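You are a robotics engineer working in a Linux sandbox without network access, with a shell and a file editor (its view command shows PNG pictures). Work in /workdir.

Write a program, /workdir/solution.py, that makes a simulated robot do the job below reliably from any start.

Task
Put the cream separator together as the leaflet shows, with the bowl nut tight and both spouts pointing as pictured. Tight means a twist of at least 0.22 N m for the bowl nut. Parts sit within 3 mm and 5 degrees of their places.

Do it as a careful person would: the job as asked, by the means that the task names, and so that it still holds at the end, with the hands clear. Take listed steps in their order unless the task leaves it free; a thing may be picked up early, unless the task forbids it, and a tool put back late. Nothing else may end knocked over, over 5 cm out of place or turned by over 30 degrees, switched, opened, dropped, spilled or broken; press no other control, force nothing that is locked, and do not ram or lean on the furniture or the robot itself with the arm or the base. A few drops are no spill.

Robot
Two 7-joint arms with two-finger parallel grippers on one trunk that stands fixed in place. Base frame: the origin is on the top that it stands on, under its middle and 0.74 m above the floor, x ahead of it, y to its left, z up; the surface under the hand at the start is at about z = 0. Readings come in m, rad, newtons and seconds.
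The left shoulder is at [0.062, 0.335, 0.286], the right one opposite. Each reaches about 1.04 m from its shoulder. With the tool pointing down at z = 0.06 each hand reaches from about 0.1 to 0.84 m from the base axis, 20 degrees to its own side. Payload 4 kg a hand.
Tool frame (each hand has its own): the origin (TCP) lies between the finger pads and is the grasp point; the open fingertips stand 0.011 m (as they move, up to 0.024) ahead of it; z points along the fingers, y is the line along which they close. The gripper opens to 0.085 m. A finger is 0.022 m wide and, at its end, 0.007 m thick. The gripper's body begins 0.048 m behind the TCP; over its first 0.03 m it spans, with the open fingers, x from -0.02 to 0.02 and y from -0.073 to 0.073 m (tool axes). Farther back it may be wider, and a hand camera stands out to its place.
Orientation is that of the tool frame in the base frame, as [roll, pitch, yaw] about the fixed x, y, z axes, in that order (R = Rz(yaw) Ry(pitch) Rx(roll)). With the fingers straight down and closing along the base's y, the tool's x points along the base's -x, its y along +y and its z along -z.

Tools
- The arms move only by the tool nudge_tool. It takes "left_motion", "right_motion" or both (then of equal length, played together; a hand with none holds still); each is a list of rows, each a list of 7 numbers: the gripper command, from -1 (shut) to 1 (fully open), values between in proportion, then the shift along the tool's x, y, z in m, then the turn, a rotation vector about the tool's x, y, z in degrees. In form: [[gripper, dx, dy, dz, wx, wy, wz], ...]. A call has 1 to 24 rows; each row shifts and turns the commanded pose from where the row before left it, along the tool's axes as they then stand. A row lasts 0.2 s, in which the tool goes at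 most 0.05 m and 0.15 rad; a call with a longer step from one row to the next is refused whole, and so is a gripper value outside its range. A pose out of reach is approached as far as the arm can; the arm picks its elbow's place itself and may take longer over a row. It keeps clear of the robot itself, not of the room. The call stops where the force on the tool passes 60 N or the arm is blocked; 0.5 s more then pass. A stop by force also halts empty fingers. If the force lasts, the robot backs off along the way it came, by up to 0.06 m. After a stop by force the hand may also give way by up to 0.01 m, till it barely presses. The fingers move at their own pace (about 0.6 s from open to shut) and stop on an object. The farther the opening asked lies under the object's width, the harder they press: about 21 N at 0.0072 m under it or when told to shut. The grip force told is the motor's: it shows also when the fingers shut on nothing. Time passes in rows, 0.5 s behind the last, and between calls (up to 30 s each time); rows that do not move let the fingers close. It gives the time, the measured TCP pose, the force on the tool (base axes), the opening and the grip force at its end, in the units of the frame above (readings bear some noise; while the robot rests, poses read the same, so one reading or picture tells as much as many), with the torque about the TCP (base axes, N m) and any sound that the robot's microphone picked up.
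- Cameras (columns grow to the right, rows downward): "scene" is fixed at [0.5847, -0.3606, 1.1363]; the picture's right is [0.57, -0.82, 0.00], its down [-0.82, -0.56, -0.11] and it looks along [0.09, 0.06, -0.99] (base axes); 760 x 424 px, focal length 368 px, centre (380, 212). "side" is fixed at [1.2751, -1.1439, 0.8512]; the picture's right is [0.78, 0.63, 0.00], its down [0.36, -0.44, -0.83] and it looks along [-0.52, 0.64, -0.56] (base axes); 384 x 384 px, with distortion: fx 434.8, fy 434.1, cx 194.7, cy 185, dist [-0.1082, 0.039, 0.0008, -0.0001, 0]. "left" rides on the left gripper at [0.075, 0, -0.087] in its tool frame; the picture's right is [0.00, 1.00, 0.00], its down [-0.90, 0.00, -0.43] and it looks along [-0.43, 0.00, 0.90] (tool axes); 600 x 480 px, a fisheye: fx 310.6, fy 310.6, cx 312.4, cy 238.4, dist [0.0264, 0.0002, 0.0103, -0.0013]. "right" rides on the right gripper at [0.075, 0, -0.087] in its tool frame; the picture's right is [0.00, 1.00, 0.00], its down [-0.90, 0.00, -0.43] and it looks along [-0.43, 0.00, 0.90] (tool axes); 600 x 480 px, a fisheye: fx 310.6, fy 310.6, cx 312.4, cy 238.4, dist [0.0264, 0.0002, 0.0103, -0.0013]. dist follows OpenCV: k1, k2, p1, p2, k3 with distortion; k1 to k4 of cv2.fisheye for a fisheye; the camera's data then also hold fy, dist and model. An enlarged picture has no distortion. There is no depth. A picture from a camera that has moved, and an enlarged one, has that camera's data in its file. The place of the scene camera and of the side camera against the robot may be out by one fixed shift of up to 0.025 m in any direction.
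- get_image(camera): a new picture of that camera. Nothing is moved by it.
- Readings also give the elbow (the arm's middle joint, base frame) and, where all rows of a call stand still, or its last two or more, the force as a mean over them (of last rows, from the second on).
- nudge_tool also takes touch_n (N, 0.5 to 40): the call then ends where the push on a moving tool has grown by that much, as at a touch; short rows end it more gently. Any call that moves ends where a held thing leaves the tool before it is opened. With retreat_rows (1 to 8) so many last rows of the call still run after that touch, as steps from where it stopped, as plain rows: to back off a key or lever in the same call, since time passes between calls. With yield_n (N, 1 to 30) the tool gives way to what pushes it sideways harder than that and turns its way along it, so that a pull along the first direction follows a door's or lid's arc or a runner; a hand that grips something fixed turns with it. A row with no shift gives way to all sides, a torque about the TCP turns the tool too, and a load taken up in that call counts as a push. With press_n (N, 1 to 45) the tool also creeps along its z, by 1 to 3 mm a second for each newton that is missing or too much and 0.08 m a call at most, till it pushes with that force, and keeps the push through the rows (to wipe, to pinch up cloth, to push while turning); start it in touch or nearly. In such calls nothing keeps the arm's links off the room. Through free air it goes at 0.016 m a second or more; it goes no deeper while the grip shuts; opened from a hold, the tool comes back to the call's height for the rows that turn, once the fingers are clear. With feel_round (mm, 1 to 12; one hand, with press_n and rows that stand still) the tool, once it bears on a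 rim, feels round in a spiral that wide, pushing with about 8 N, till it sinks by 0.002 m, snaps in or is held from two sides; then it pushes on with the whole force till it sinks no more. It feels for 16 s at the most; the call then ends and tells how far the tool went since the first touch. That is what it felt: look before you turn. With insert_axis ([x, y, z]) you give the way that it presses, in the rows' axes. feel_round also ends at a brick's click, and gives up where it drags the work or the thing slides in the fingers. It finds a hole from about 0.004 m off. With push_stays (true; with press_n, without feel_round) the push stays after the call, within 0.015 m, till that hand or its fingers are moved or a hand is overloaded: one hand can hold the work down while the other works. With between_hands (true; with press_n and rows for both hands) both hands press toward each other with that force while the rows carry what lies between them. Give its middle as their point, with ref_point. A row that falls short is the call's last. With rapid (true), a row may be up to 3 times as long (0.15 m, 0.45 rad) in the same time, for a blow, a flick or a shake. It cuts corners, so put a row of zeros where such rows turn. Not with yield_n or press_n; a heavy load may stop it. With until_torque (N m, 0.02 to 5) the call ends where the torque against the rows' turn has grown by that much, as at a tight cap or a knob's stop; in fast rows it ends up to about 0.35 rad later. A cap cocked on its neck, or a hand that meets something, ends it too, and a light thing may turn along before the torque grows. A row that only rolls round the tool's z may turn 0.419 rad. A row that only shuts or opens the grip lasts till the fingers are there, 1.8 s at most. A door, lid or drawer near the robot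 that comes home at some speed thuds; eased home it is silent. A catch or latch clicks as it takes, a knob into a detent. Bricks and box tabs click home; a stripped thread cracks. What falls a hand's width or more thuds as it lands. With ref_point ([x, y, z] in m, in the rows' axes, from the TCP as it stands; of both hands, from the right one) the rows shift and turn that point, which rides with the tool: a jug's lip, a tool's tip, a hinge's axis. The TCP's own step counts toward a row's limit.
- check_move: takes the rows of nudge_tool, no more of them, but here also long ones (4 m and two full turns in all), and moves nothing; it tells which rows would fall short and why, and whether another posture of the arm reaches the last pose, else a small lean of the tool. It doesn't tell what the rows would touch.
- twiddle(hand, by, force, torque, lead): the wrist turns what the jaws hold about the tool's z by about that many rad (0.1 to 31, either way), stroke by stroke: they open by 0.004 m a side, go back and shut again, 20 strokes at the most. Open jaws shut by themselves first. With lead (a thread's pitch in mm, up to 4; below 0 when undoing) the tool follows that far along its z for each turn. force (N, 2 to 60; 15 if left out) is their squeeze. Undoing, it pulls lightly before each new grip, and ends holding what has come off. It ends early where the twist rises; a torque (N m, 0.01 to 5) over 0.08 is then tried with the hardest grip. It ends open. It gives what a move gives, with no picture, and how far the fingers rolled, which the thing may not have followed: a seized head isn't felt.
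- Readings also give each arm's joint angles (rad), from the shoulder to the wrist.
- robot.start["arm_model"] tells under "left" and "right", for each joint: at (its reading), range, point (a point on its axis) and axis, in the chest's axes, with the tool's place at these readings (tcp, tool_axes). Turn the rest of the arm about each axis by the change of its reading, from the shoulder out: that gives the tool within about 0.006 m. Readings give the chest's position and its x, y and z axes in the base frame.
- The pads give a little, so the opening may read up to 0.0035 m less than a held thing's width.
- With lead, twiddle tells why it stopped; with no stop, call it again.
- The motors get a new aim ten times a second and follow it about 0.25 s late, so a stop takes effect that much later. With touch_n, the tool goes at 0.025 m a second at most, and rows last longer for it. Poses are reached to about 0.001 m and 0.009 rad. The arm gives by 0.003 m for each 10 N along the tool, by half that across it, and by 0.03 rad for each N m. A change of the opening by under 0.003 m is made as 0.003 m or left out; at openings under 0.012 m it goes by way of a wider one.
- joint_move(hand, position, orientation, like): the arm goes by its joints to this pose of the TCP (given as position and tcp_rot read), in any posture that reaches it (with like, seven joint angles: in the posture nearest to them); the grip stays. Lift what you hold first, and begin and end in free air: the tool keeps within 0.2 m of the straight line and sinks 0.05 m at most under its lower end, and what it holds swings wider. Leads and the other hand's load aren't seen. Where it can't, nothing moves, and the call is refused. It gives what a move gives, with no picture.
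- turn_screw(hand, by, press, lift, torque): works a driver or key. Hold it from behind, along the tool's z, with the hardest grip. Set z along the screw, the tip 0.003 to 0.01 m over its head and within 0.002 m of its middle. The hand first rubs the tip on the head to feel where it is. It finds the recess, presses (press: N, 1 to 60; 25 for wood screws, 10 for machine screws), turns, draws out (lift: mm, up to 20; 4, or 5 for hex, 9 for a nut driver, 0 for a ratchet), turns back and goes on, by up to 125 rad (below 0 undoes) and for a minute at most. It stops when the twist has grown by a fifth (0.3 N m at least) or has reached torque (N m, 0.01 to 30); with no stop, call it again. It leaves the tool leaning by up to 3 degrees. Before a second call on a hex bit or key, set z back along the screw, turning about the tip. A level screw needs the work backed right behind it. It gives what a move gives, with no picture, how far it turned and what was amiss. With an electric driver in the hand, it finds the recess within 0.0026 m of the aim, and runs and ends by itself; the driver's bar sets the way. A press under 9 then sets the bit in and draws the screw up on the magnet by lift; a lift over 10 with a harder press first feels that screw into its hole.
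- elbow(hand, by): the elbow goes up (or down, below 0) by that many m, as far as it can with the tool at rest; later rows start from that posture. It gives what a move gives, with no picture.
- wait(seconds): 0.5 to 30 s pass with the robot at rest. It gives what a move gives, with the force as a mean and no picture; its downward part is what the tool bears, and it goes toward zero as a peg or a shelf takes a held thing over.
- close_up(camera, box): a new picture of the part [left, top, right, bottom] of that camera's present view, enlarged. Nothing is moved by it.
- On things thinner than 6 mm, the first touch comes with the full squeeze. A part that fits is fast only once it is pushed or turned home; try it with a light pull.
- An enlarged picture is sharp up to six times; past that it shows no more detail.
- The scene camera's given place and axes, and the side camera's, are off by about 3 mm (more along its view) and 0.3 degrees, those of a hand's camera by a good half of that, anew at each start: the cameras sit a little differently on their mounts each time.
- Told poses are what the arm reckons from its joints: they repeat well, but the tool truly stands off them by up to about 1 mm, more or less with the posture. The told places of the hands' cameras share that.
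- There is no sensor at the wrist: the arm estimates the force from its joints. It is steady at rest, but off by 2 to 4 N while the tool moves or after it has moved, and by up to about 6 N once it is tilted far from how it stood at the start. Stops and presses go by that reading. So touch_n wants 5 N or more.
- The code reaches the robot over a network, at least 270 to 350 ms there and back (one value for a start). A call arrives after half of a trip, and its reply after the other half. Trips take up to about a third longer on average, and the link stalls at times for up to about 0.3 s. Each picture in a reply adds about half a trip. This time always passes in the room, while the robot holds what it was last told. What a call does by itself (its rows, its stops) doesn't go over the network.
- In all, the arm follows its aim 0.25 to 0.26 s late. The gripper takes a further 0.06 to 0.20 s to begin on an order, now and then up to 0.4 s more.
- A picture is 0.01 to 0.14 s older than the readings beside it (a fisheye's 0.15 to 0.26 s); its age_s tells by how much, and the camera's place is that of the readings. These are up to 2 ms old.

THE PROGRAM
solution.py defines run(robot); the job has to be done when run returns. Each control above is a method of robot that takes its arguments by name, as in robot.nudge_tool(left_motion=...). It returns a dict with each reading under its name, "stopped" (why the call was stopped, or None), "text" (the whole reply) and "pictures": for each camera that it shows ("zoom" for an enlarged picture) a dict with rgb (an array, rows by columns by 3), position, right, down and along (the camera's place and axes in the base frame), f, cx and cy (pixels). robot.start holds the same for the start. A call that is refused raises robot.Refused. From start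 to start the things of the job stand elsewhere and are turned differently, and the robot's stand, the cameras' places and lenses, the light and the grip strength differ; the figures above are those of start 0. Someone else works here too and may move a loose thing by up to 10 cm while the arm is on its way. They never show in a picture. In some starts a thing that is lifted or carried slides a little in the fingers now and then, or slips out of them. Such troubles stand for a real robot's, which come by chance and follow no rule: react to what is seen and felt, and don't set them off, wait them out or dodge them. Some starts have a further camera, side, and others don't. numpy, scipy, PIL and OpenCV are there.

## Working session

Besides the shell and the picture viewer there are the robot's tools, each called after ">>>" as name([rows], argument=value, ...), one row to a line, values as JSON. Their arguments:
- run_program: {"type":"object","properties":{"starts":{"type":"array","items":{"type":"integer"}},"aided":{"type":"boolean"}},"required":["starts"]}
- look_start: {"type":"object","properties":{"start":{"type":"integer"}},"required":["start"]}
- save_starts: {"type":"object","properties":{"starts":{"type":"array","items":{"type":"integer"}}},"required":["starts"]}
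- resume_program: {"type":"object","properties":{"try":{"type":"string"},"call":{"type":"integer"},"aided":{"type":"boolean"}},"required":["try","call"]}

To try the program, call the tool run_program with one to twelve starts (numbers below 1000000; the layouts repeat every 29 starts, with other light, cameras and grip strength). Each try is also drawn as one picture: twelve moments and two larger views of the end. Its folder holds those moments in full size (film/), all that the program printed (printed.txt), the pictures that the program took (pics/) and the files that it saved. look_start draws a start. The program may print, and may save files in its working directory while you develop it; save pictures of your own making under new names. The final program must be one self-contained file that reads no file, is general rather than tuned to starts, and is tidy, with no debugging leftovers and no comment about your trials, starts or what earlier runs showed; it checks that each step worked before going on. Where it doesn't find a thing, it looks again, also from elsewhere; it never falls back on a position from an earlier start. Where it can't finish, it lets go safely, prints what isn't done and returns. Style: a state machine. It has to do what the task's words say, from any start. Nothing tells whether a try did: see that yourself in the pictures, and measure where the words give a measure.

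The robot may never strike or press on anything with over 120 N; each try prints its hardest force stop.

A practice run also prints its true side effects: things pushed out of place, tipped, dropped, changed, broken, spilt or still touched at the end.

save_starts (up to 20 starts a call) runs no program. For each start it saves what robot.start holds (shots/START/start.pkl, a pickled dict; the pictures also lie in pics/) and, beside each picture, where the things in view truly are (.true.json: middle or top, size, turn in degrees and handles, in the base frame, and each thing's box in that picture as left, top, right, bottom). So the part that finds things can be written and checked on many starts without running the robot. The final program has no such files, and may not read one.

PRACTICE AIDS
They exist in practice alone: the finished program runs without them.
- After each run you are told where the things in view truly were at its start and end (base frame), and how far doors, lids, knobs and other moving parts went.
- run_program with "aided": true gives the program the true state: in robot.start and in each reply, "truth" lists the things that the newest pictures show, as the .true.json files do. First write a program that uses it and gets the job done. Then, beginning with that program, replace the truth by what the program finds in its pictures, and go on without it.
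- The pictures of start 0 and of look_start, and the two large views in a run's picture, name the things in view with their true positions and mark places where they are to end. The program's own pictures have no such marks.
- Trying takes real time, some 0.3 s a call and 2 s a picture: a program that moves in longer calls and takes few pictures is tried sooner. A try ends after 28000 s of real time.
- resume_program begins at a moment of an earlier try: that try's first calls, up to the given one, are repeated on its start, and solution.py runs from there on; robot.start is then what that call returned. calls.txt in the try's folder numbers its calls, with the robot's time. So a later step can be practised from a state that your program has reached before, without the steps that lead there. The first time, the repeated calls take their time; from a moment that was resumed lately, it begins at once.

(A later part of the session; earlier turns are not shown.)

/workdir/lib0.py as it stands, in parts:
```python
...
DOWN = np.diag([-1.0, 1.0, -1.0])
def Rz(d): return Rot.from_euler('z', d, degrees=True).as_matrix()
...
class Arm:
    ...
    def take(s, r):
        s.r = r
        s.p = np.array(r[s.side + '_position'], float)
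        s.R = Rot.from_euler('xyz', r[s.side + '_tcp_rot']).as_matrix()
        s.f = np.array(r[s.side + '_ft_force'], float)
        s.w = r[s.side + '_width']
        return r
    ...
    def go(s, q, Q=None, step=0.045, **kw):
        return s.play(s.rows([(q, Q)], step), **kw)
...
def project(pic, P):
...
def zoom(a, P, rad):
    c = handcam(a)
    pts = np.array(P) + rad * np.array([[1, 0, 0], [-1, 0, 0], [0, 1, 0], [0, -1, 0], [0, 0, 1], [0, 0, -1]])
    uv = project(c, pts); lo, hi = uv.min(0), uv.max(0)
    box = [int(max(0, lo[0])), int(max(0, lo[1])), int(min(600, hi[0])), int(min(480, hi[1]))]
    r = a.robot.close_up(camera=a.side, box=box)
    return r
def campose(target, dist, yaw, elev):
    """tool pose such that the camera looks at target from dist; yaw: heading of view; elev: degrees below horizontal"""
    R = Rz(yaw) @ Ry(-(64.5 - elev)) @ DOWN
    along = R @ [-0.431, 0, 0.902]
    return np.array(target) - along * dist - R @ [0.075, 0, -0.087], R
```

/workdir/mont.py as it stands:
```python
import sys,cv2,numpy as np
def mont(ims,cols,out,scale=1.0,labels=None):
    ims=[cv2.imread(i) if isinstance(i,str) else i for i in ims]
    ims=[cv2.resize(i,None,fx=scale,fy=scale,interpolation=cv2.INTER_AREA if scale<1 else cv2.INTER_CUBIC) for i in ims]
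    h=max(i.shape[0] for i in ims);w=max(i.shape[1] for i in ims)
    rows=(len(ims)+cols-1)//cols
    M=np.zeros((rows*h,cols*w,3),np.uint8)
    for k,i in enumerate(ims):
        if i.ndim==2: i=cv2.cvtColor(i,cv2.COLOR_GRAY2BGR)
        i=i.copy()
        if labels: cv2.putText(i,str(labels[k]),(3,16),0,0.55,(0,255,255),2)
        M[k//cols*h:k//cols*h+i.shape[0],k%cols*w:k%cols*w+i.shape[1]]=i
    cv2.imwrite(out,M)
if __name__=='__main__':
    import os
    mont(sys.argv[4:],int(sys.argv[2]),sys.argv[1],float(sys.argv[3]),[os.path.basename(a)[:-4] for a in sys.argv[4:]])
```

View /workdir/v/a.png

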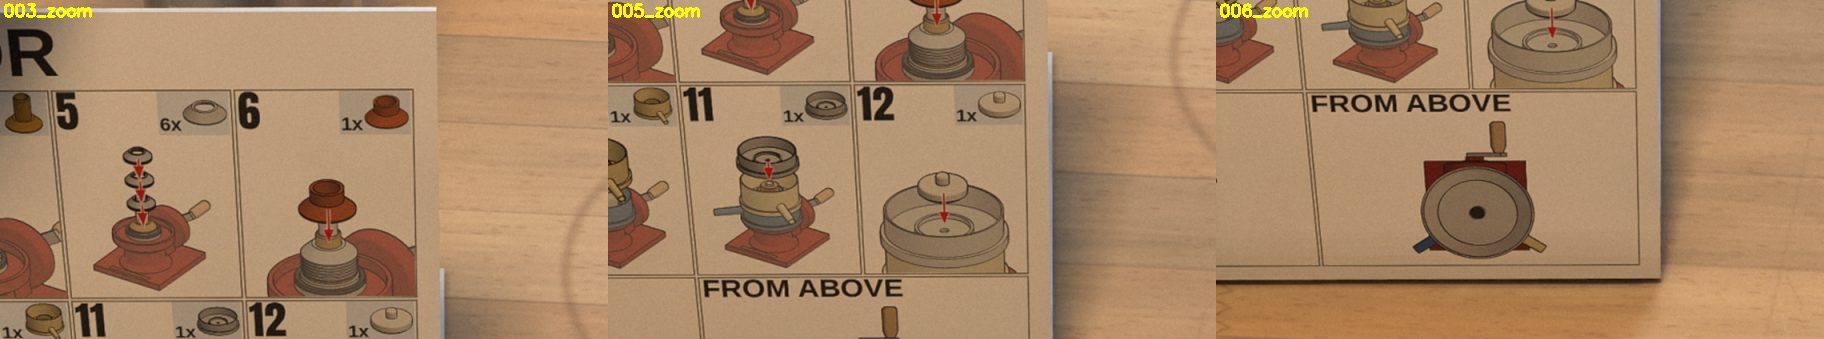

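View /workdir/v/b.png

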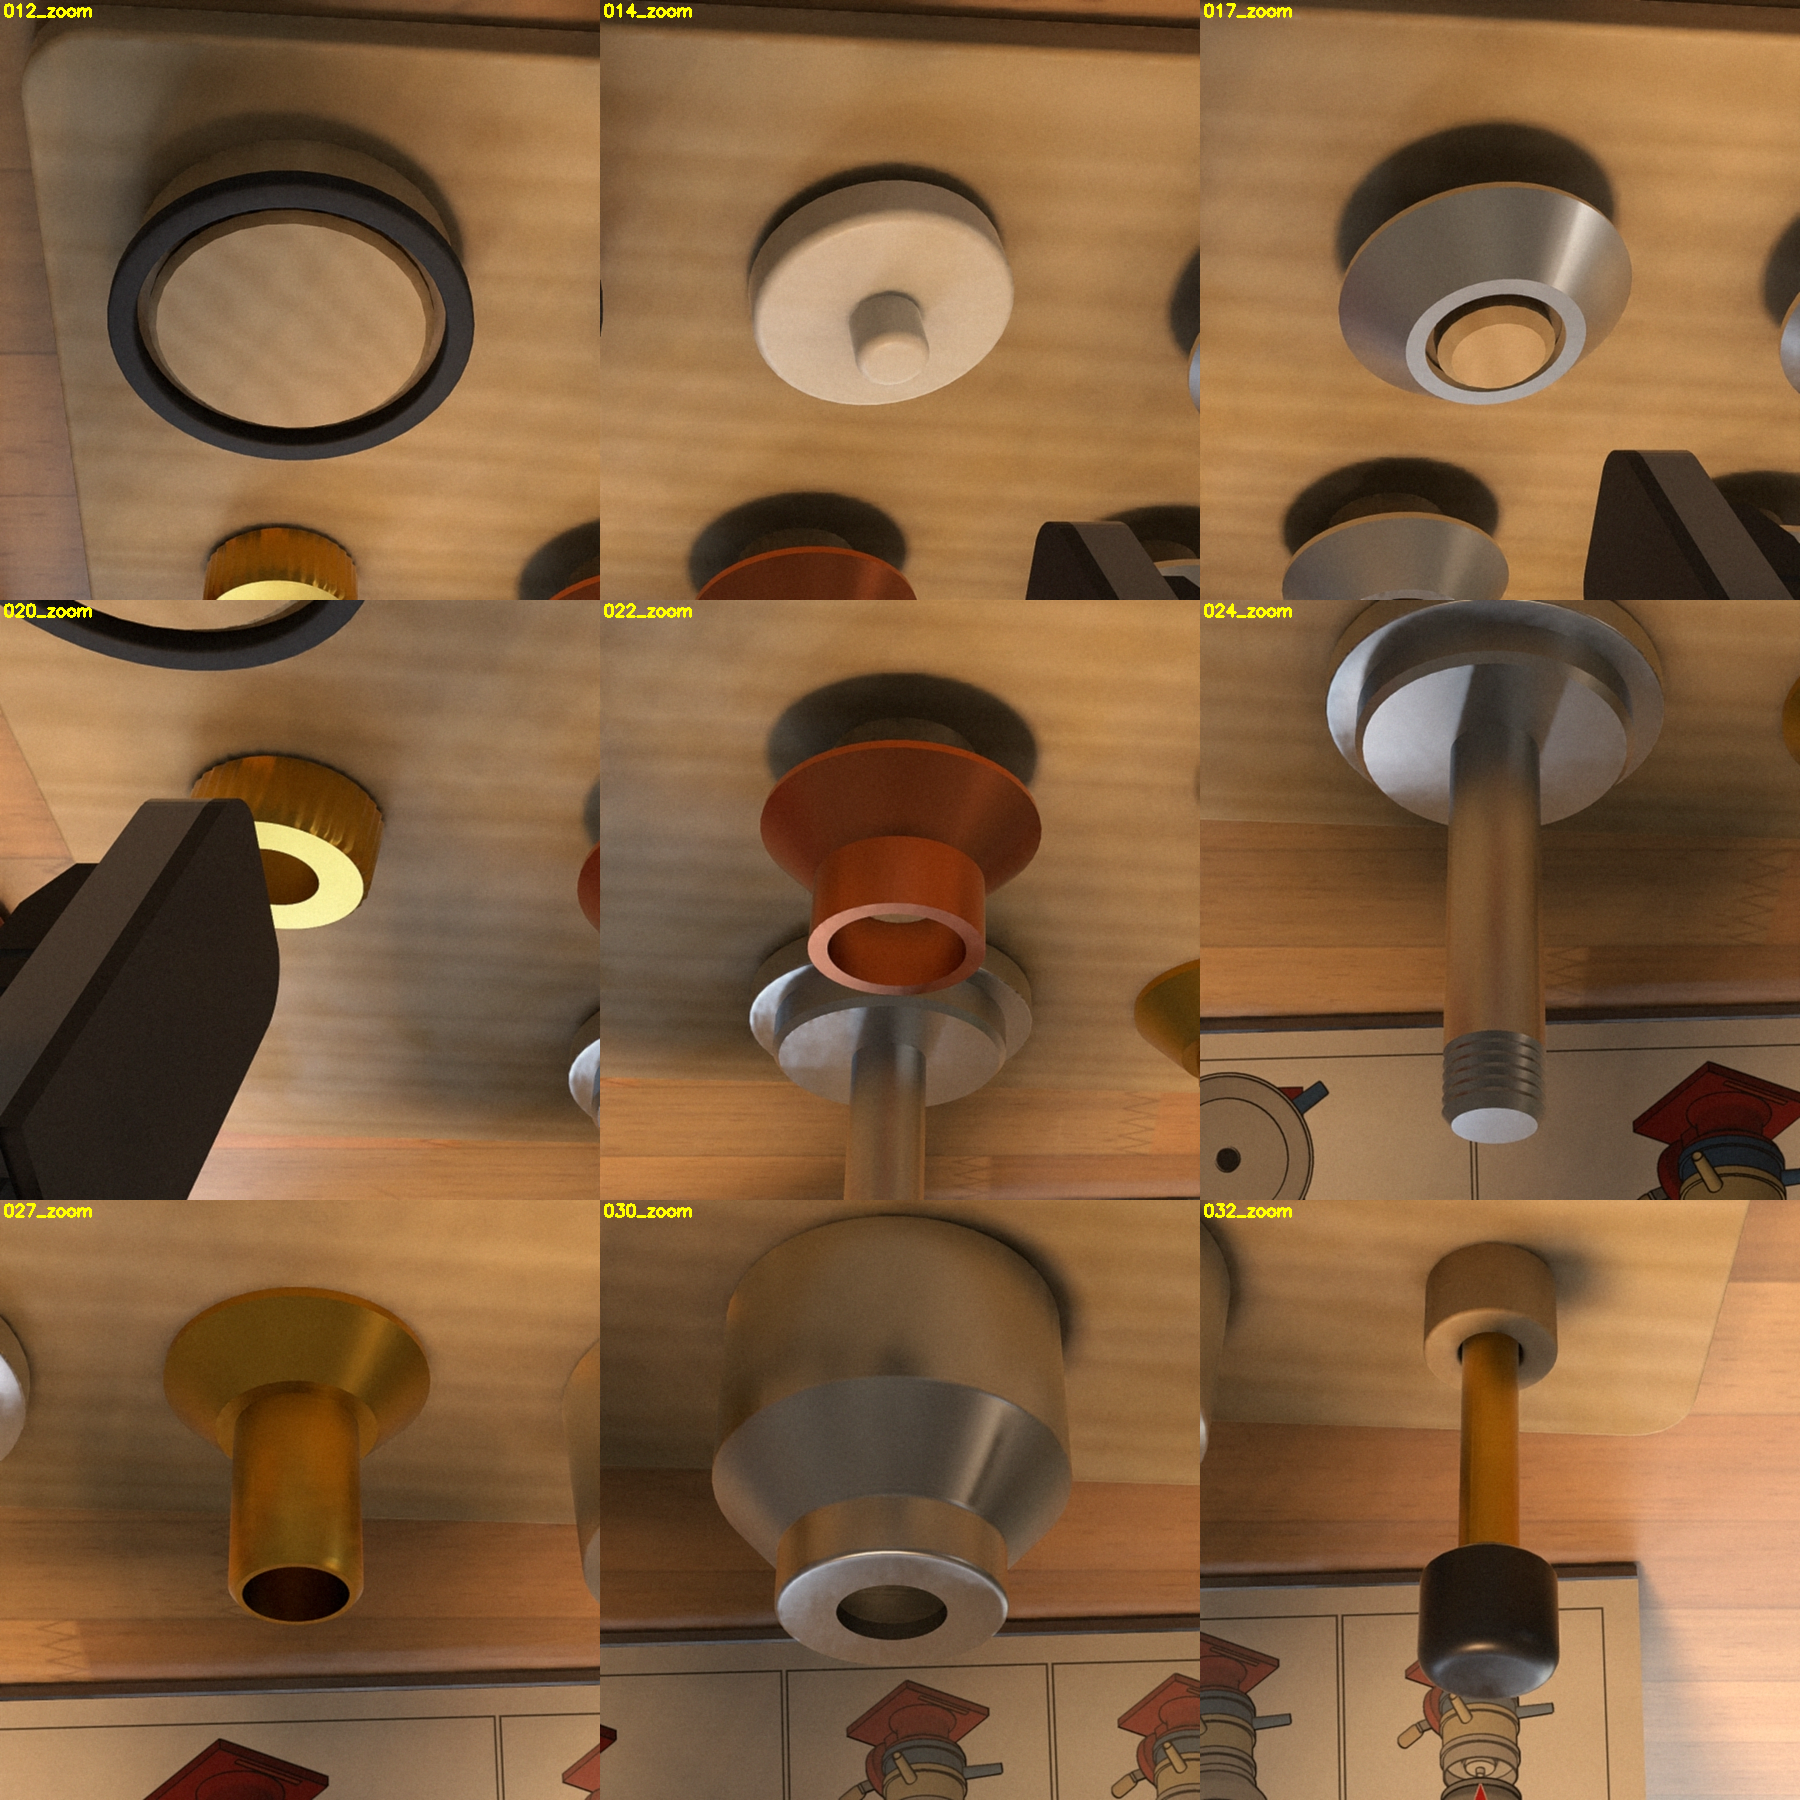

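View /workdir/v/c.png

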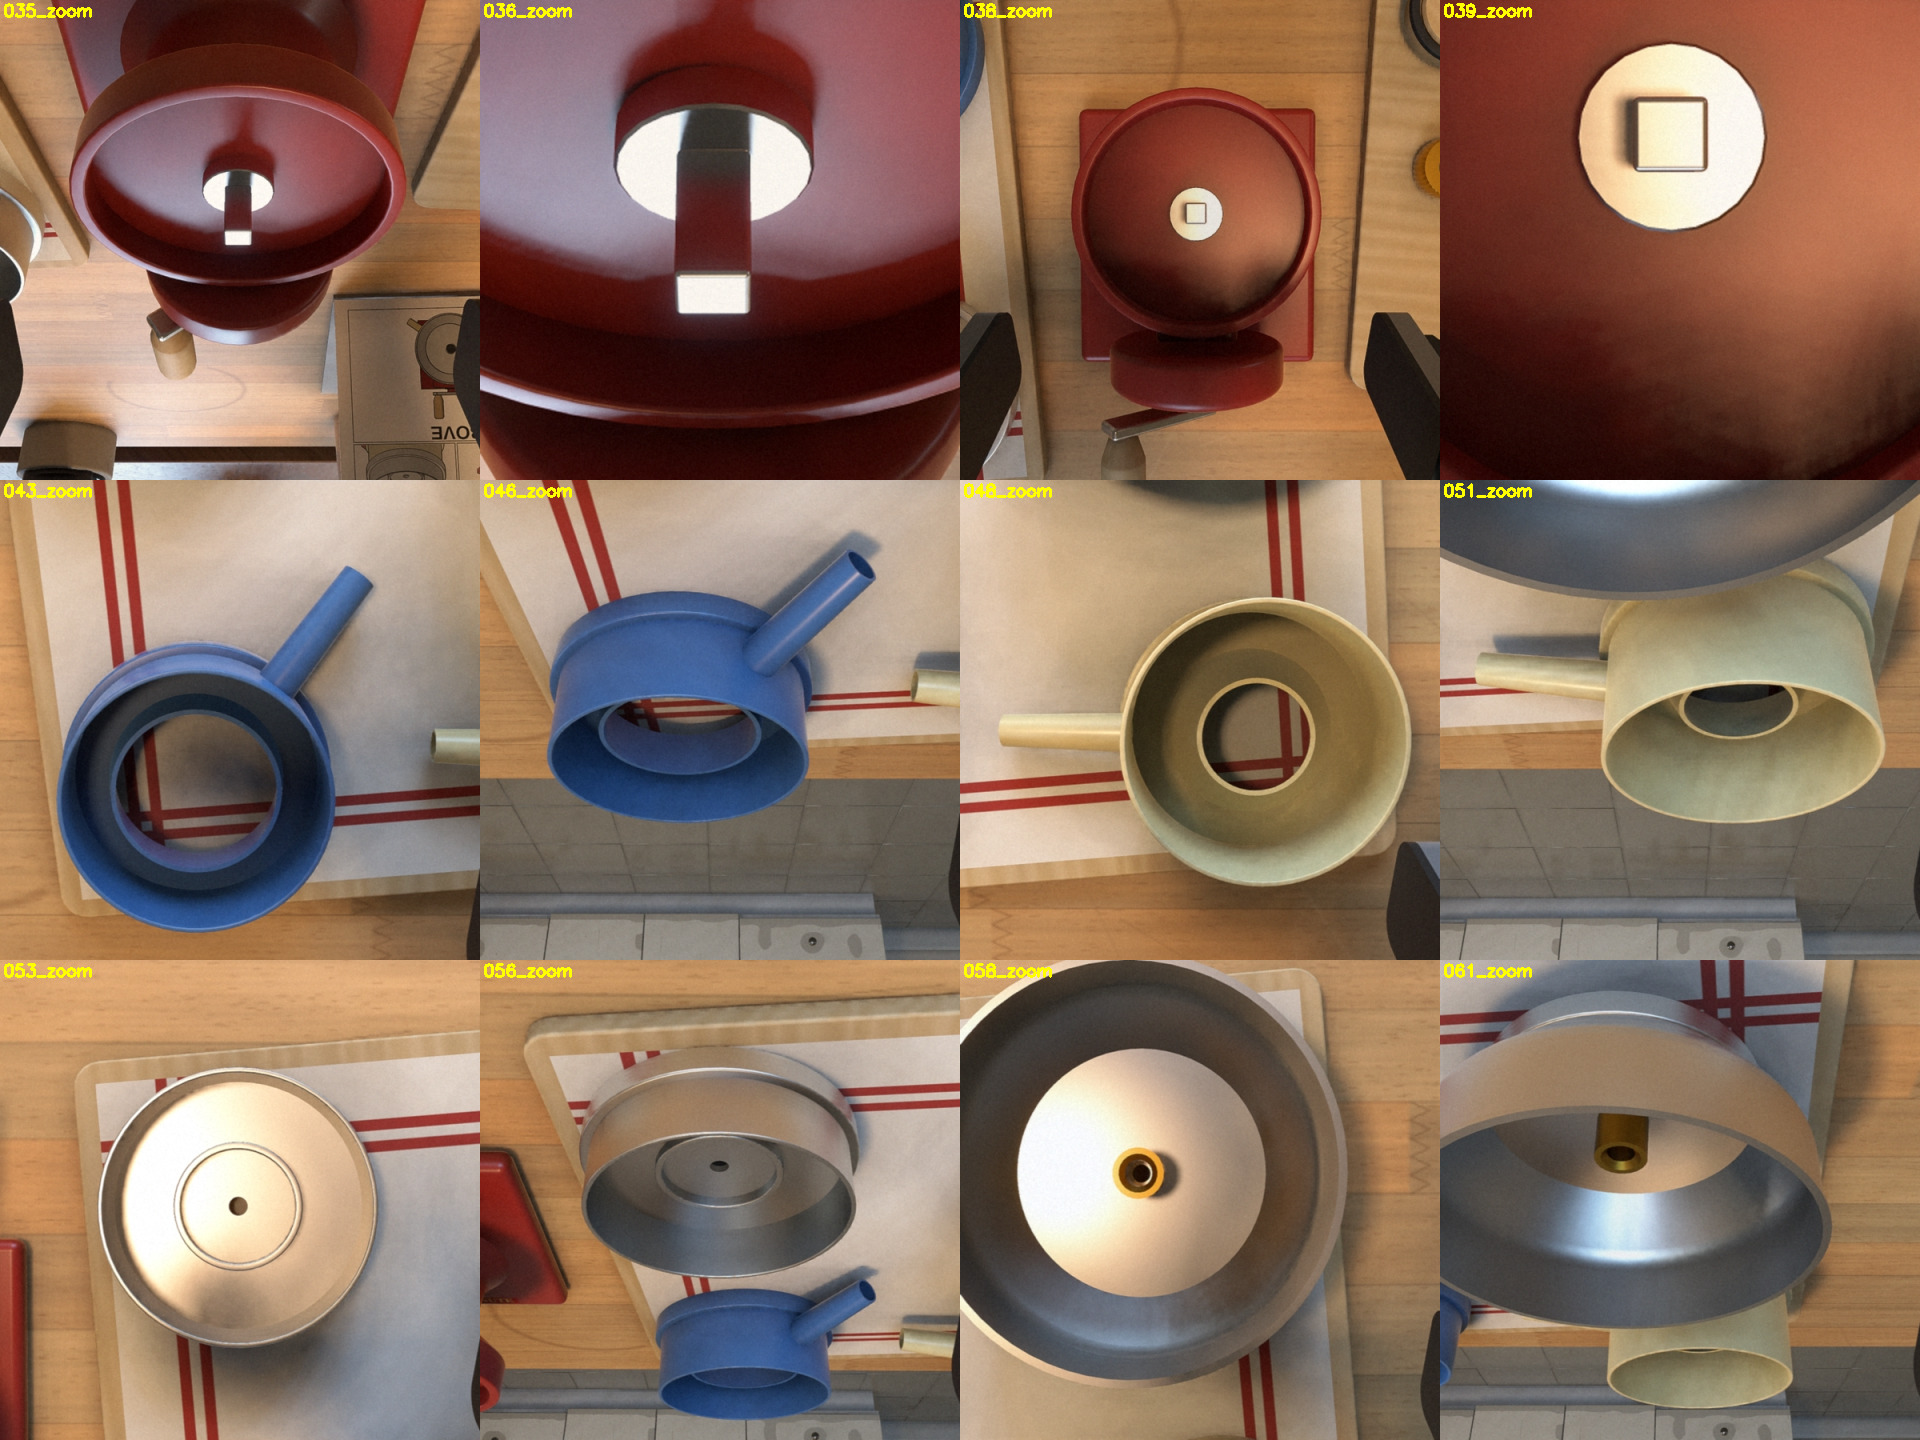

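```bash
cd /workdir; python3 - <<'E'
import pickle,numpy as np,json,glob
from scipy.spatial.transform import Rotation as Rot
np.set_printoptions(precision=4,suppress=True,linewidth=200)
for s in range(0,29,2):
    d=pickle.load(open(f'shots/{s}/start.pkl','rb'))
    for side in ['right']:
        p=d['pictures'][side]; R=Rot.from_euler('xyz',d[side+'_tcp_rot']).as_matrix()
        print(s,R.T@(p['position']-d[side+'_position']),R.T@p['along'],R.T@p['right'],p['f'],p['cx'],p['cy'],p['dist'],p['rgb'].shape,d['pictures']['scene']['f'],d['pictures']['scene']['position'])
for s in range(29):
    th={t['name']:t for t in json.load(open(f'shots/{s}/pics/000_scene.true.json'))['things']}
    print(s,[(th[n]['centre'][:2],th[n]['yaw']) for n in ('skim milk spout','cream spout','float chamber') if n in th])
E
cat runs/007_start1/pics/012_zoom.json
```

```text
0 [ 0.0757 -0.0003 -0.0871] [-0.4315  0.0016  0.9021] [ 0.0002  1.     -0.0016] 310.6 312.4 238.4 [ 0.0264  0.0002  0.0103 -0.0013] (480, 600, 3) 368.1 [ 0.5847 -0.3606  1.1363]
2 [ 0.0745  0.0007 -0.0865] [-0.429   0.      0.9034] [0.0009 1.     0.0005] 310.6 312.4 238.4 [ 0.0264  0.0002  0.0103 -0.0013] (480, 600, 3) 371.6 [ 0.8114 -0.0563  1.1717]
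4 [ 0.0756  0.0005 -0.0866] [-0.4308 -0.0005  0.9025] [0.001  1.     0.0011] 310.6 312.4 238.4 [ 0.0264  0.0002  0.0103 -0.0013] (480, 600, 3) 444.9 [ 0.9515 -0.0646  1.1252]
6 [ 0.0751 -0.0011 -0.0864] [-0.4289  0.0026  0.9034] [ 0.0025  1.     -0.0017] 310.6 312.4 238.4 [ 0.0264  0.0002  0.0103 -0.0013] (480, 600, 3) 510.9 [ 0.8742 -0.1605  1.1511]
8 [ 0.0749  0.0009 -0.0866] [-0.43   -0.0007  0.9028] [0.0011 1.     0.0013] 310.6 312.4 238.4 [ 0.0264  0.0002  0.0103 -0.0013] (480, 600, 3) 535.4 [ 0.9979 -0.1201  1.0933]
10 [ 0.0743 -0.0002 -0.087 ] [-0.429  -0.0002  0.9033] [-0.0009  1.     -0.0002] 310.6 312.4 238.4 [ 0.0264  0.0002  0.0103 -0.0013] (480, 600, 3) 393.5 [ 0.9143 -0.1299  1.1376]
12 [ 0.0752 -0.0007 -0.0865] [-0.432  -0.0004  0.9019] [0.0001 1.     0.0006] 310.6 312.4 238.4 [ 0.0264  0.0002  0.0103 -0.0013] (480, 600, 3) 484.6 [ 0.9112 -0.4957  1.0979]
14 [ 0.0752 -0.0007 -0.0865] [-0.4298  0.0001  0.9029] [-0.0006  1.     -0.0004] 310.6 312.4 238.4 [ 0.0264  0.0002  0.0103 -0.0013] (480, 600, 3) 411.7 [ 0.8835 -0.0741  1.0693]
16 [ 0.0753 -0.0008 -0.0868] [-0.4304 -0.0011  0.9026] [-0.0022  1.      0.0001] 310.6 312.4 238.4 [ 0.0264  0.0002  0.0103 -0.0013] (480, 600, 3) 582.5 [ 0.9948 -0.4907  1.4574]
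18 [ 0.076   0.0004 -0.0864] [-0.4305  0.0015  0.9026] [ 0.0015  1.     -0.0009] 310.6 312.4 238.4 [ 0.0264  0.0002  0.0103 -0.0013] (480, 600, 3) 582.5 [ 0.9095 -0.2375  1.1499]
20 [ 0.0757 -0.0008 -0.0864] [-0.4303  0.0017  0.9027] [ 0.0012  1.     -0.0014] 310.6 312.4 238.4 [ 0.0264  0.0002  0.0103 -0.0013] (480, 600, 3) 505.7 [ 0.9724 -0.3244  1.0502]
22 [ 0.0755  0.0005 -0.0869] [-0.4297  0.      0.903 ] [-0.0003  1.     -0.0001] 310.6 312.4 238.4 [ 0.0264  0.0002  0.0103 -0.0013] (480, 600, 3) 582.5 [ 1.0248 -0.1243  1.4363]
24 [ 0.0758  0.0001 -0.0864] [-0.4307 -0.0002  0.9025] [0.0002 1.     0.0003] 310.6 312.4 238.4 [ 0.0264  0.0002  0.0103 -0.0013] (480, 600, 3) 434.6 [ 0.8852 -0.4811  1.0502]
26 [ 0.0743 -0.0001 -0.0868] [-0.4303  0.0003  0.9027] [-0.0002  1.     -0.0003] 310.6 312.4 238.4 [ 0.0264  0.0002  0.0103 -0.0013] (480, 600, 3) 582.5 [ 0.9693 -0.1182  1.4195]
28 [ 0.0754  0.0005 -0.0867] [-0.4297  0.0012  0.903 ] [-0.0003  1.     -0.0015] 310.6 312.4 238.4 [ 0.0264  0.0002  0.0103 -0.0013] (480, 600, 3) 472.1 [ 0.9153 -0.506   1.1124]
0 [([0.625, 0.006], 136.0), ([0.649, 0.17], -97.0), ([0.447, -0.005], 88.0)]
1 [([0.619, 0.003], 143.0), ([0.623, 0.168], -90.0), ([0.443, -0.029], 95.0)]
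2 [([0.623, -0.004], 141.0), ([0.633, 0.162], -92.0), ([0.447, -0.03], 93.0)]
3 [([0.634, 0.001], 138.0), ([0.653, 0.165], -95.0), ([0.457, -0.015], 90.0)]
4 [([0.634, -0.005], 138.0), ([0.652, 0.16], -95.0), ([0.457, -0.022], 90.0)]
5 [([0.625, -0.001], 138.0), ([0.643, 0.163], -95.0), ([0.447, -0.018], 90.0)]
6 [([0.625, 0.0], 137.0), ([0.646, 0.164], -96.0), ([0.447, -0.014], 89.0)]
7 [([0.647, -0.002], 142.0), ([0.654, 0.164], -91.0), ([0.471, -0.031], 94.0)]
8 [([0.642, 0.008], 143.0), ([0.645, 0.174], -90.0), ([0.466, -0.025], 95.0)]
9 [([0.623, -0.003], 138.0), ([0.643, 0.161], -95.0), ([0.445, -0.018], 90.0)]
10 [([0.617, 0.005], 137.0), ([0.639, 0.169], -96.0), ([0.439, -0.008], 89.0)]
11 [([0.617, 0.0], 143.0), ([0.622, 0.166], -90.0), ([0.441, -0.03], 95.0)]
12 [([0.635, 0.002], 142.0), ([0.642, 0.168], -91.0), ([0.459, -0.026], 94.0)]
13 [([0.618, 0.007], 137.0), ([0.639, 0.171], -96.0), ([0.44, -0.006], 89.0)]
14 [([0.648, -0.006], 142.0), ([0.655, 0.16], -91.0), ([0.472, -0.035], 94.0)]
15 [([0.615, -0.007], 141.0), ([0.624, 0.159], -92.0), ([0.439, -0.033], 93.0)]
16 [([0.639, -0.002], 142.0), ([0.647, 0.164], -91.0), ([0.463, -0.03], 94.0)]
17 [([0.62, 0.007], 136.0), ([0.643, 0.171], -97.0), ([0.442, -0.005], 88.0)]
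18 [([0.628, 0.002], 140.0), ([0.642, 0.167], -93.0), ([0.451, -0.02], 92.0)]
19 [([0.619, -0.009], 141.0), ([0.629, 0.156], -92.0), ([0.443, -0.035], 93.0)]
20 [([0.628, 0.006], 141.0), ([0.638, 0.172], -92.0), ([0.452, -0.019], 93.0)]
21 [([0.618, -0.004], 140.0), ([0.63, 0.161], -93.0), ([0.441, -0.027], 92.0)]
22 [([0.62, 0.003], 141.0), ([0.63, 0.169], -92.0), ([0.443, -0.023], 93.0)]
23 [([0.623, 0.01], 140.0), ([0.635, 0.175], -93.0), ([0.446, -0.014], 92.0)]
24 [([0.625, 0.007], 142.0), ([0.631, 0.172], -91.0), ([0.449, -0.022], 94.0)]
25 [([0.626, -0.004], 141.0), ([0.636, 0.161], -92.0), ([0.449, -0.029], 93.0)]
26 [([0.622, -0.014], 140.0), ([0.634, 0.152], -93.0), ([0.445, -0.037], 92.0)]
27 [([0.644, 0.008], 144.0), ([0.645, 0.174], -89.0), ([0.469, -0.026], 96.0)]
28 [([0.621, 0.002], 137.0), ([0.642, 0.166], -96.0), ([0.443, -0.012], 89.0)]
{"position": [0.7859, -0.3405, 0.1734], "right": [-0.0007, -1.0, 0.0001], "down": [-0.7266, 0.0005, 0.6871], "along": [-0.6871, 0.0004, -0.7266], "f": 1191.6, "cx": 338.9, "cy": 377.0, "age_s": 0.22}
```

```bash
cd /workdir; df -h . | tail -1; cat >> lib0.py <<'E'

REC = []
def rec(a, label, r, key='zoom'):
    REC.append(dict(label=label, side=a.side, pic=r['pictures'][key], p=a.p.copy(), R=a.R.copy(), w=a.w, q=a.r[a.side + '_joint angles']))
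def dump():
    pickle.dump(REC, open('rec.pkl', 'wb'))
def settle(a, p, R):
    a.go(p, R)
    a.take(a.robot.wait(seconds=0.5))
E
cat lib0.py > solution.py; cat >> solution.py <<'E'
def run(robot):
    a = Arm(robot, 'right', robot.start)
    l = Arm(robot, 'left', robot.start)
    l.go([0.45, 0.25, 0.3], DOWN)
    r = a.go([0.56, -0.45, 0.3], Rz(0) @ DOWN)
    T = dict(stand=(0.535, -0.19, 0.08, 0.065), gasket=(0.654, -0.335, 0.02, 0.04), float=(0.649, -0.413, 0.02, 0.035), disc=(0.645, -0.491, 0.028, 0.035), 
             copper=(0.565, -0.407, 0.035, 0.035), nut=(0.57, -0.329, 0.018, 0.025),
             bottom=(0.48, -0.402, 0.05, 0.055), dist=(0.475, -0.48, 0.03, 0.04), hood=(0.47, -0.558, 0.04, 0.045), plug=(0.465, -0.636, 0.05, 0.055))
    for yaw, el, d in ((0, 86, 0.24), (0, 60, 0.24), (90, 40, 0.28), (90, 75, 0.24), (180, 60, 0.24)):
        a.go([0.56, -0.35, 0.25], Rz(yaw) @ DOWN)
        for n, P in T.items():
            if yaw == 180 and P[0] > 0.6 and P[1] < -0.45: continue
            p, R = campose(P[:3], d, yaw, el)
            settle(a, p, R)
            rec(a, n, zoom(a, P[:3], P[3] * 1.1))
    a.go([0.56, -0.5, 0.3], Rz(180) @ DOWN)
    T = dict(stand=(0.535, -0.19, 0.08, 0.065), blue=(0.64, -0.011, 0.033, 0.08), cream=(0.623, 0.192, 0.04, 0.08), chamber=(0.443, -0.029, 0.028, 0.07), tank=(0.445, 0.175, 0.04, 0.1))
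    for yaw, el, d in ((0, 70, 0.28), (0, 30, 0.32), (-90, 45, 0.3), (-90, 80, 0.28), (-180, 60, 0.28)):
        l.go([0.5, 0.05, 0.25], Rz(yaw) @ DOWN)
        for n, P in T.items():
            if n == 'stand' and el != 45 and el != 30: continue
            p, R = campose(P[:3], d, yaw, el)
            settle(l, p, R); print(n, l.p - p, l.r['left_joint angles'])
            rec(l, n, zoom(l, P[:3], P[3] * 1.1))
    dump()
E
```

```text
/dev/vda        252G  1.6G   80G   2% /
```

>>> run_program(starts=[1])

```text
start 1: the program ran to its end; ended at 291 s after 226 calls; force stops 0; side effects: none; picture: runs/008_start1/film.png
truly, at the start (base frame, m): separator stand middle [0.5, -0.19, 0.048], turned 90.0 degrees; bowl bottom middle [0.48, -0.402, 0.054], turned 86.0 degrees; bowl gasket middle [0.654, -0.335, 0.024], turned 86.0 degrees; milk distributor middle [0.475, -0.48, 0.032], turned 86.0 degrees; cone disc middle [0.555, -0.563, 0.029], turned 86.0 degrees; cone disc middle [0.55, -0.641, 0.029], turned 86.0 degrees; cone disc middle [0.56, -0.485, 0.029], turned 86.0 degrees; cone disc middle [0.635, -0.646, 0.029], turned 86.0 degrees; cone disc middle [0.64, -0.568, 0.029], turned 86.0 degrees; cone disc middle [0.645, -0.491, 0.029], turned 86.0 degrees; copper top disc middle [0.565, -0.407, 0.035], turned 86.0 degrees; bowl hood middle [0.47, -0.558, 0.039], turned 86.0 degrees; skim milk spout middle [0.619, 0.003, 0.033], turned 143.0 degrees; cream spout middle [0.623, 0.168, 0.04], turned -90.0 degrees; float chamber middle [0.443, -0.029, 0.028], turned 95.0 degrees; milk float middle [0.649, -0.413, 0.022], turned 86.0 degrees
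truly, at the end (base frame, m): separator stand middle [0.5, -0.19, 0.048], turned 90.0 degrees; bowl bottom middle [0.48, -0.402, 0.054], turned 86.0 degrees; bowl gasket middle [0.654, -0.335, 0.024], turned 86.0 degrees; milk distributor middle [0.475, -0.48, 0.032], turned 86.0 degrees; cone disc middle [0.555, -0.563, 0.029], turned 86.0 degrees; cone disc middle [0.55, -0.641, 0.029], turned 86.0 degrees; cone disc middle [0.56, -0.485, 0.029], turned 86.0 degrees; cone disc middle [0.635, -0.646, 0.029], turned 86.0 degrees; cone disc middle [0.64, -0.568, 0.029], turned 86.0 degrees; cone disc middle [0.645, -0.491, 0.029], turned 86.0 degrees; copper top disc middle [0.565, -0.407, 0.035], turned 86.0 degrees; bowl hood middle [0.47, -0.558, 0.039], turned 86.0 degrees; skim milk spout middle [0.619, 0.003, 0.033], turned 143.0 degrees; cream spout middle [0.623, 0.168, 0.04], turned -90.0 degrees; float chamber middle [0.443, -0.029, 0.028], turned 95.0 degrees; milk float middle [0.649, -0.413, 0.022], turned 86.0 degrees
blue [-0.00019852  0.0005     -0.00077603] [0.468, 1.035, -0.272, 0.534, 0.182, 1.67, 2.532]
cream [ 0.00030148 -0.002      -0.00087603] [0.108, 0.744, -0.276, 1.112, 0.155, 1.401, 2.782]
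chamber [-0.00029852  0.0008      0.00062397] [0.56, 0.627, -0.326, 1.381, 0.122, 1.229, 2.262]
tank [ 0.00030148  0.0005     -0.00047603] [0.152, 0.379, -0.307, 1.751, 0.077, 1.117, 2.66]
stand [-0.00023583  0.          0.00116148] [1.278, 0.667, -0.068, 1.401, 0.742, 1.042, 1.431]
blue [-0.00013583 -0.0011      0.00056148] [1.009, 0.511, 0.07, 1.897, 0.941, 0.565, 1.421]
cream [3.64173402e-04 1.00000000e-04 3.61475754e-04] [0.901, 0.243, 0.41, 2.372, 1.496, 0.197, 1.171]
chamber [0.00046417 0.0011     0.00106148] [1.468, 0.431, 0.019, 2.079, 0.908, 0.787, 0.977]
tank [-0.00043583 -0.0385     -0.00213852] [1.138, 0.136, -0.222, 2.529, 1.134, 0.686, 0.81]
stand [-0.0502      0.12342763  0.00695673] [0.035, 1.349, -2.093, 1.417, 1.45, 2.051, 3.058]
blue [-0.1543     -0.05437237  0.05275673] [0.026, 1.354, -2.096, 1.426, 1.452, 2.044, 3.06]
cream [-0.1358     -0.25317237  0.04495673] [0.01, 1.358, -2.101, 1.438, 1.45, 2.037, 3.063]
chamber [0.0003     0.00042763 0.00045673] [-0.213, 1.588, -2.225, 1.826, 1.431, 1.873, 3.063]
tank [-0.0036     -0.15347237 -0.00934327] [-0.243, 1.679, -2.395, 1.881, 1.433, 2.049, 3.061]
blue [-0.1879      0.12822535 -0.00814611] [-0.188, 1.606, -2.335, 1.794, 1.443, 2.053, 3.06]
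cream [-0.1698     -0.07477465 -0.01504611] [-0.185, 1.6, -2.33, 1.787, 1.443, 2.056, 3.061]
chamber [ 0.002       0.04602535 -0.00164611] [0.171, 1.344, -1.915, 1.396, 1.391, 2.049, 3.061]
tank [-0.002      -0.08857465 -0.00814611] [0.035, 1.29, -1.871, 1.517, 1.288, 2.051, 3.058]
blue [-0.25642887  0.0973      0.00883438] [0.035, 1.29, -1.873, 1.52, 1.288, 2.051, 3.063]
cream [-0.23942887 -0.1057      0.00183438] [0.035, 1.29, -1.873, 1.52, 1.288, 2.051, 3.063]
chamber [-0.05952887  0.1142      0.01393438] [0.038, 1.29, -1.871, 1.518, 1.288, 2.049, 3.063]
tank [-0.06252887 -0.0886      0.00173438] [0.03, 1.29, -1.878, 1.531, 1.286, 2.044, 3.067]
```

```bash
cd /workdir; ls runs/008_start1; cat > vis0.py <<'E'
import numpy as np, cv2, pickle
from scipy.spatial.transform import Rotation as Rot
from lib0 import project
np.set_printoptions(precision=4, suppress=True, linewidth=200)
def grads(pic, s=1.0):
    im = cv2.GaussianBlur(np.sqrt(pic['rgb'].astype(np.float32) + 8), (0, 0), s)
    return cv2.Sobel(im, -1, 1, 0, ksize=3) / 8, cv2.Sobel(im, -1, 0, 1, ksize=3) / 8
def samp(im, uv):
    sh = uv.shape[:-1]
    m = uv.reshape(-1, sh[-1], 2).astype(np.float32)
    return cv2.remap(im, m, None, cv2.INTER_LINEAR, borderMode=cv2.BORDER_CONSTANT).reshape(*sh, -1)
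def rzmap(pic, xy, rs, zs, n=90):
    gx, gy = grads(pic)
    t = np.linspace(0, 2 * np.pi, n, endpoint=False)
    out = np.zeros((len(zs), len(rs)))
    for i, z in enumerate(zs):
        P = np.stack([xy[0] + rs[:, None] * np.cos(t), xy[1] + rs[:, None] * np.sin(t), np.full((len(rs), n), z)], -1)
        uv = project(pic, P.reshape(-1, 3)).reshape(len(rs), n, 2)
        tg = np.roll(uv, -1, 1) - np.roll(uv, 1, 1); tg /= np.linalg.norm(tg, axis=-1, keepdims=True)
        a, b = samp(gx, uv), samp(gy, uv)
        gn = np.linalg.norm(a * tg[..., 1:] - b * tg[..., :1], axis=-1); gt = np.linalg.norm(a * tg[..., :1] + b * tg[..., 1:], axis=-1)
        out[i] = np.tanh(np.maximum(gn - 3 * gt, 0) / 0.3).mean(1)
    return out
E
python3 - <<'E'
import pickle,cv2
from mont import mont
R=pickle.load(open('runs/008_start1/rec.pkl','rb'))
print(len(R))
sel=[r for r in R if r['side']=='right'][20:30]+[r for r in R if r['side']=='left'][4:9]
mont([r['pic']['rgb'][...,::-1] for r in sel],5,'v/a.png',0.66,[r['label'] for r in sel])
E
```

```text
calls.txt
film
film.png
pics
printed.txt
rec.pkl
solution.py
71
```

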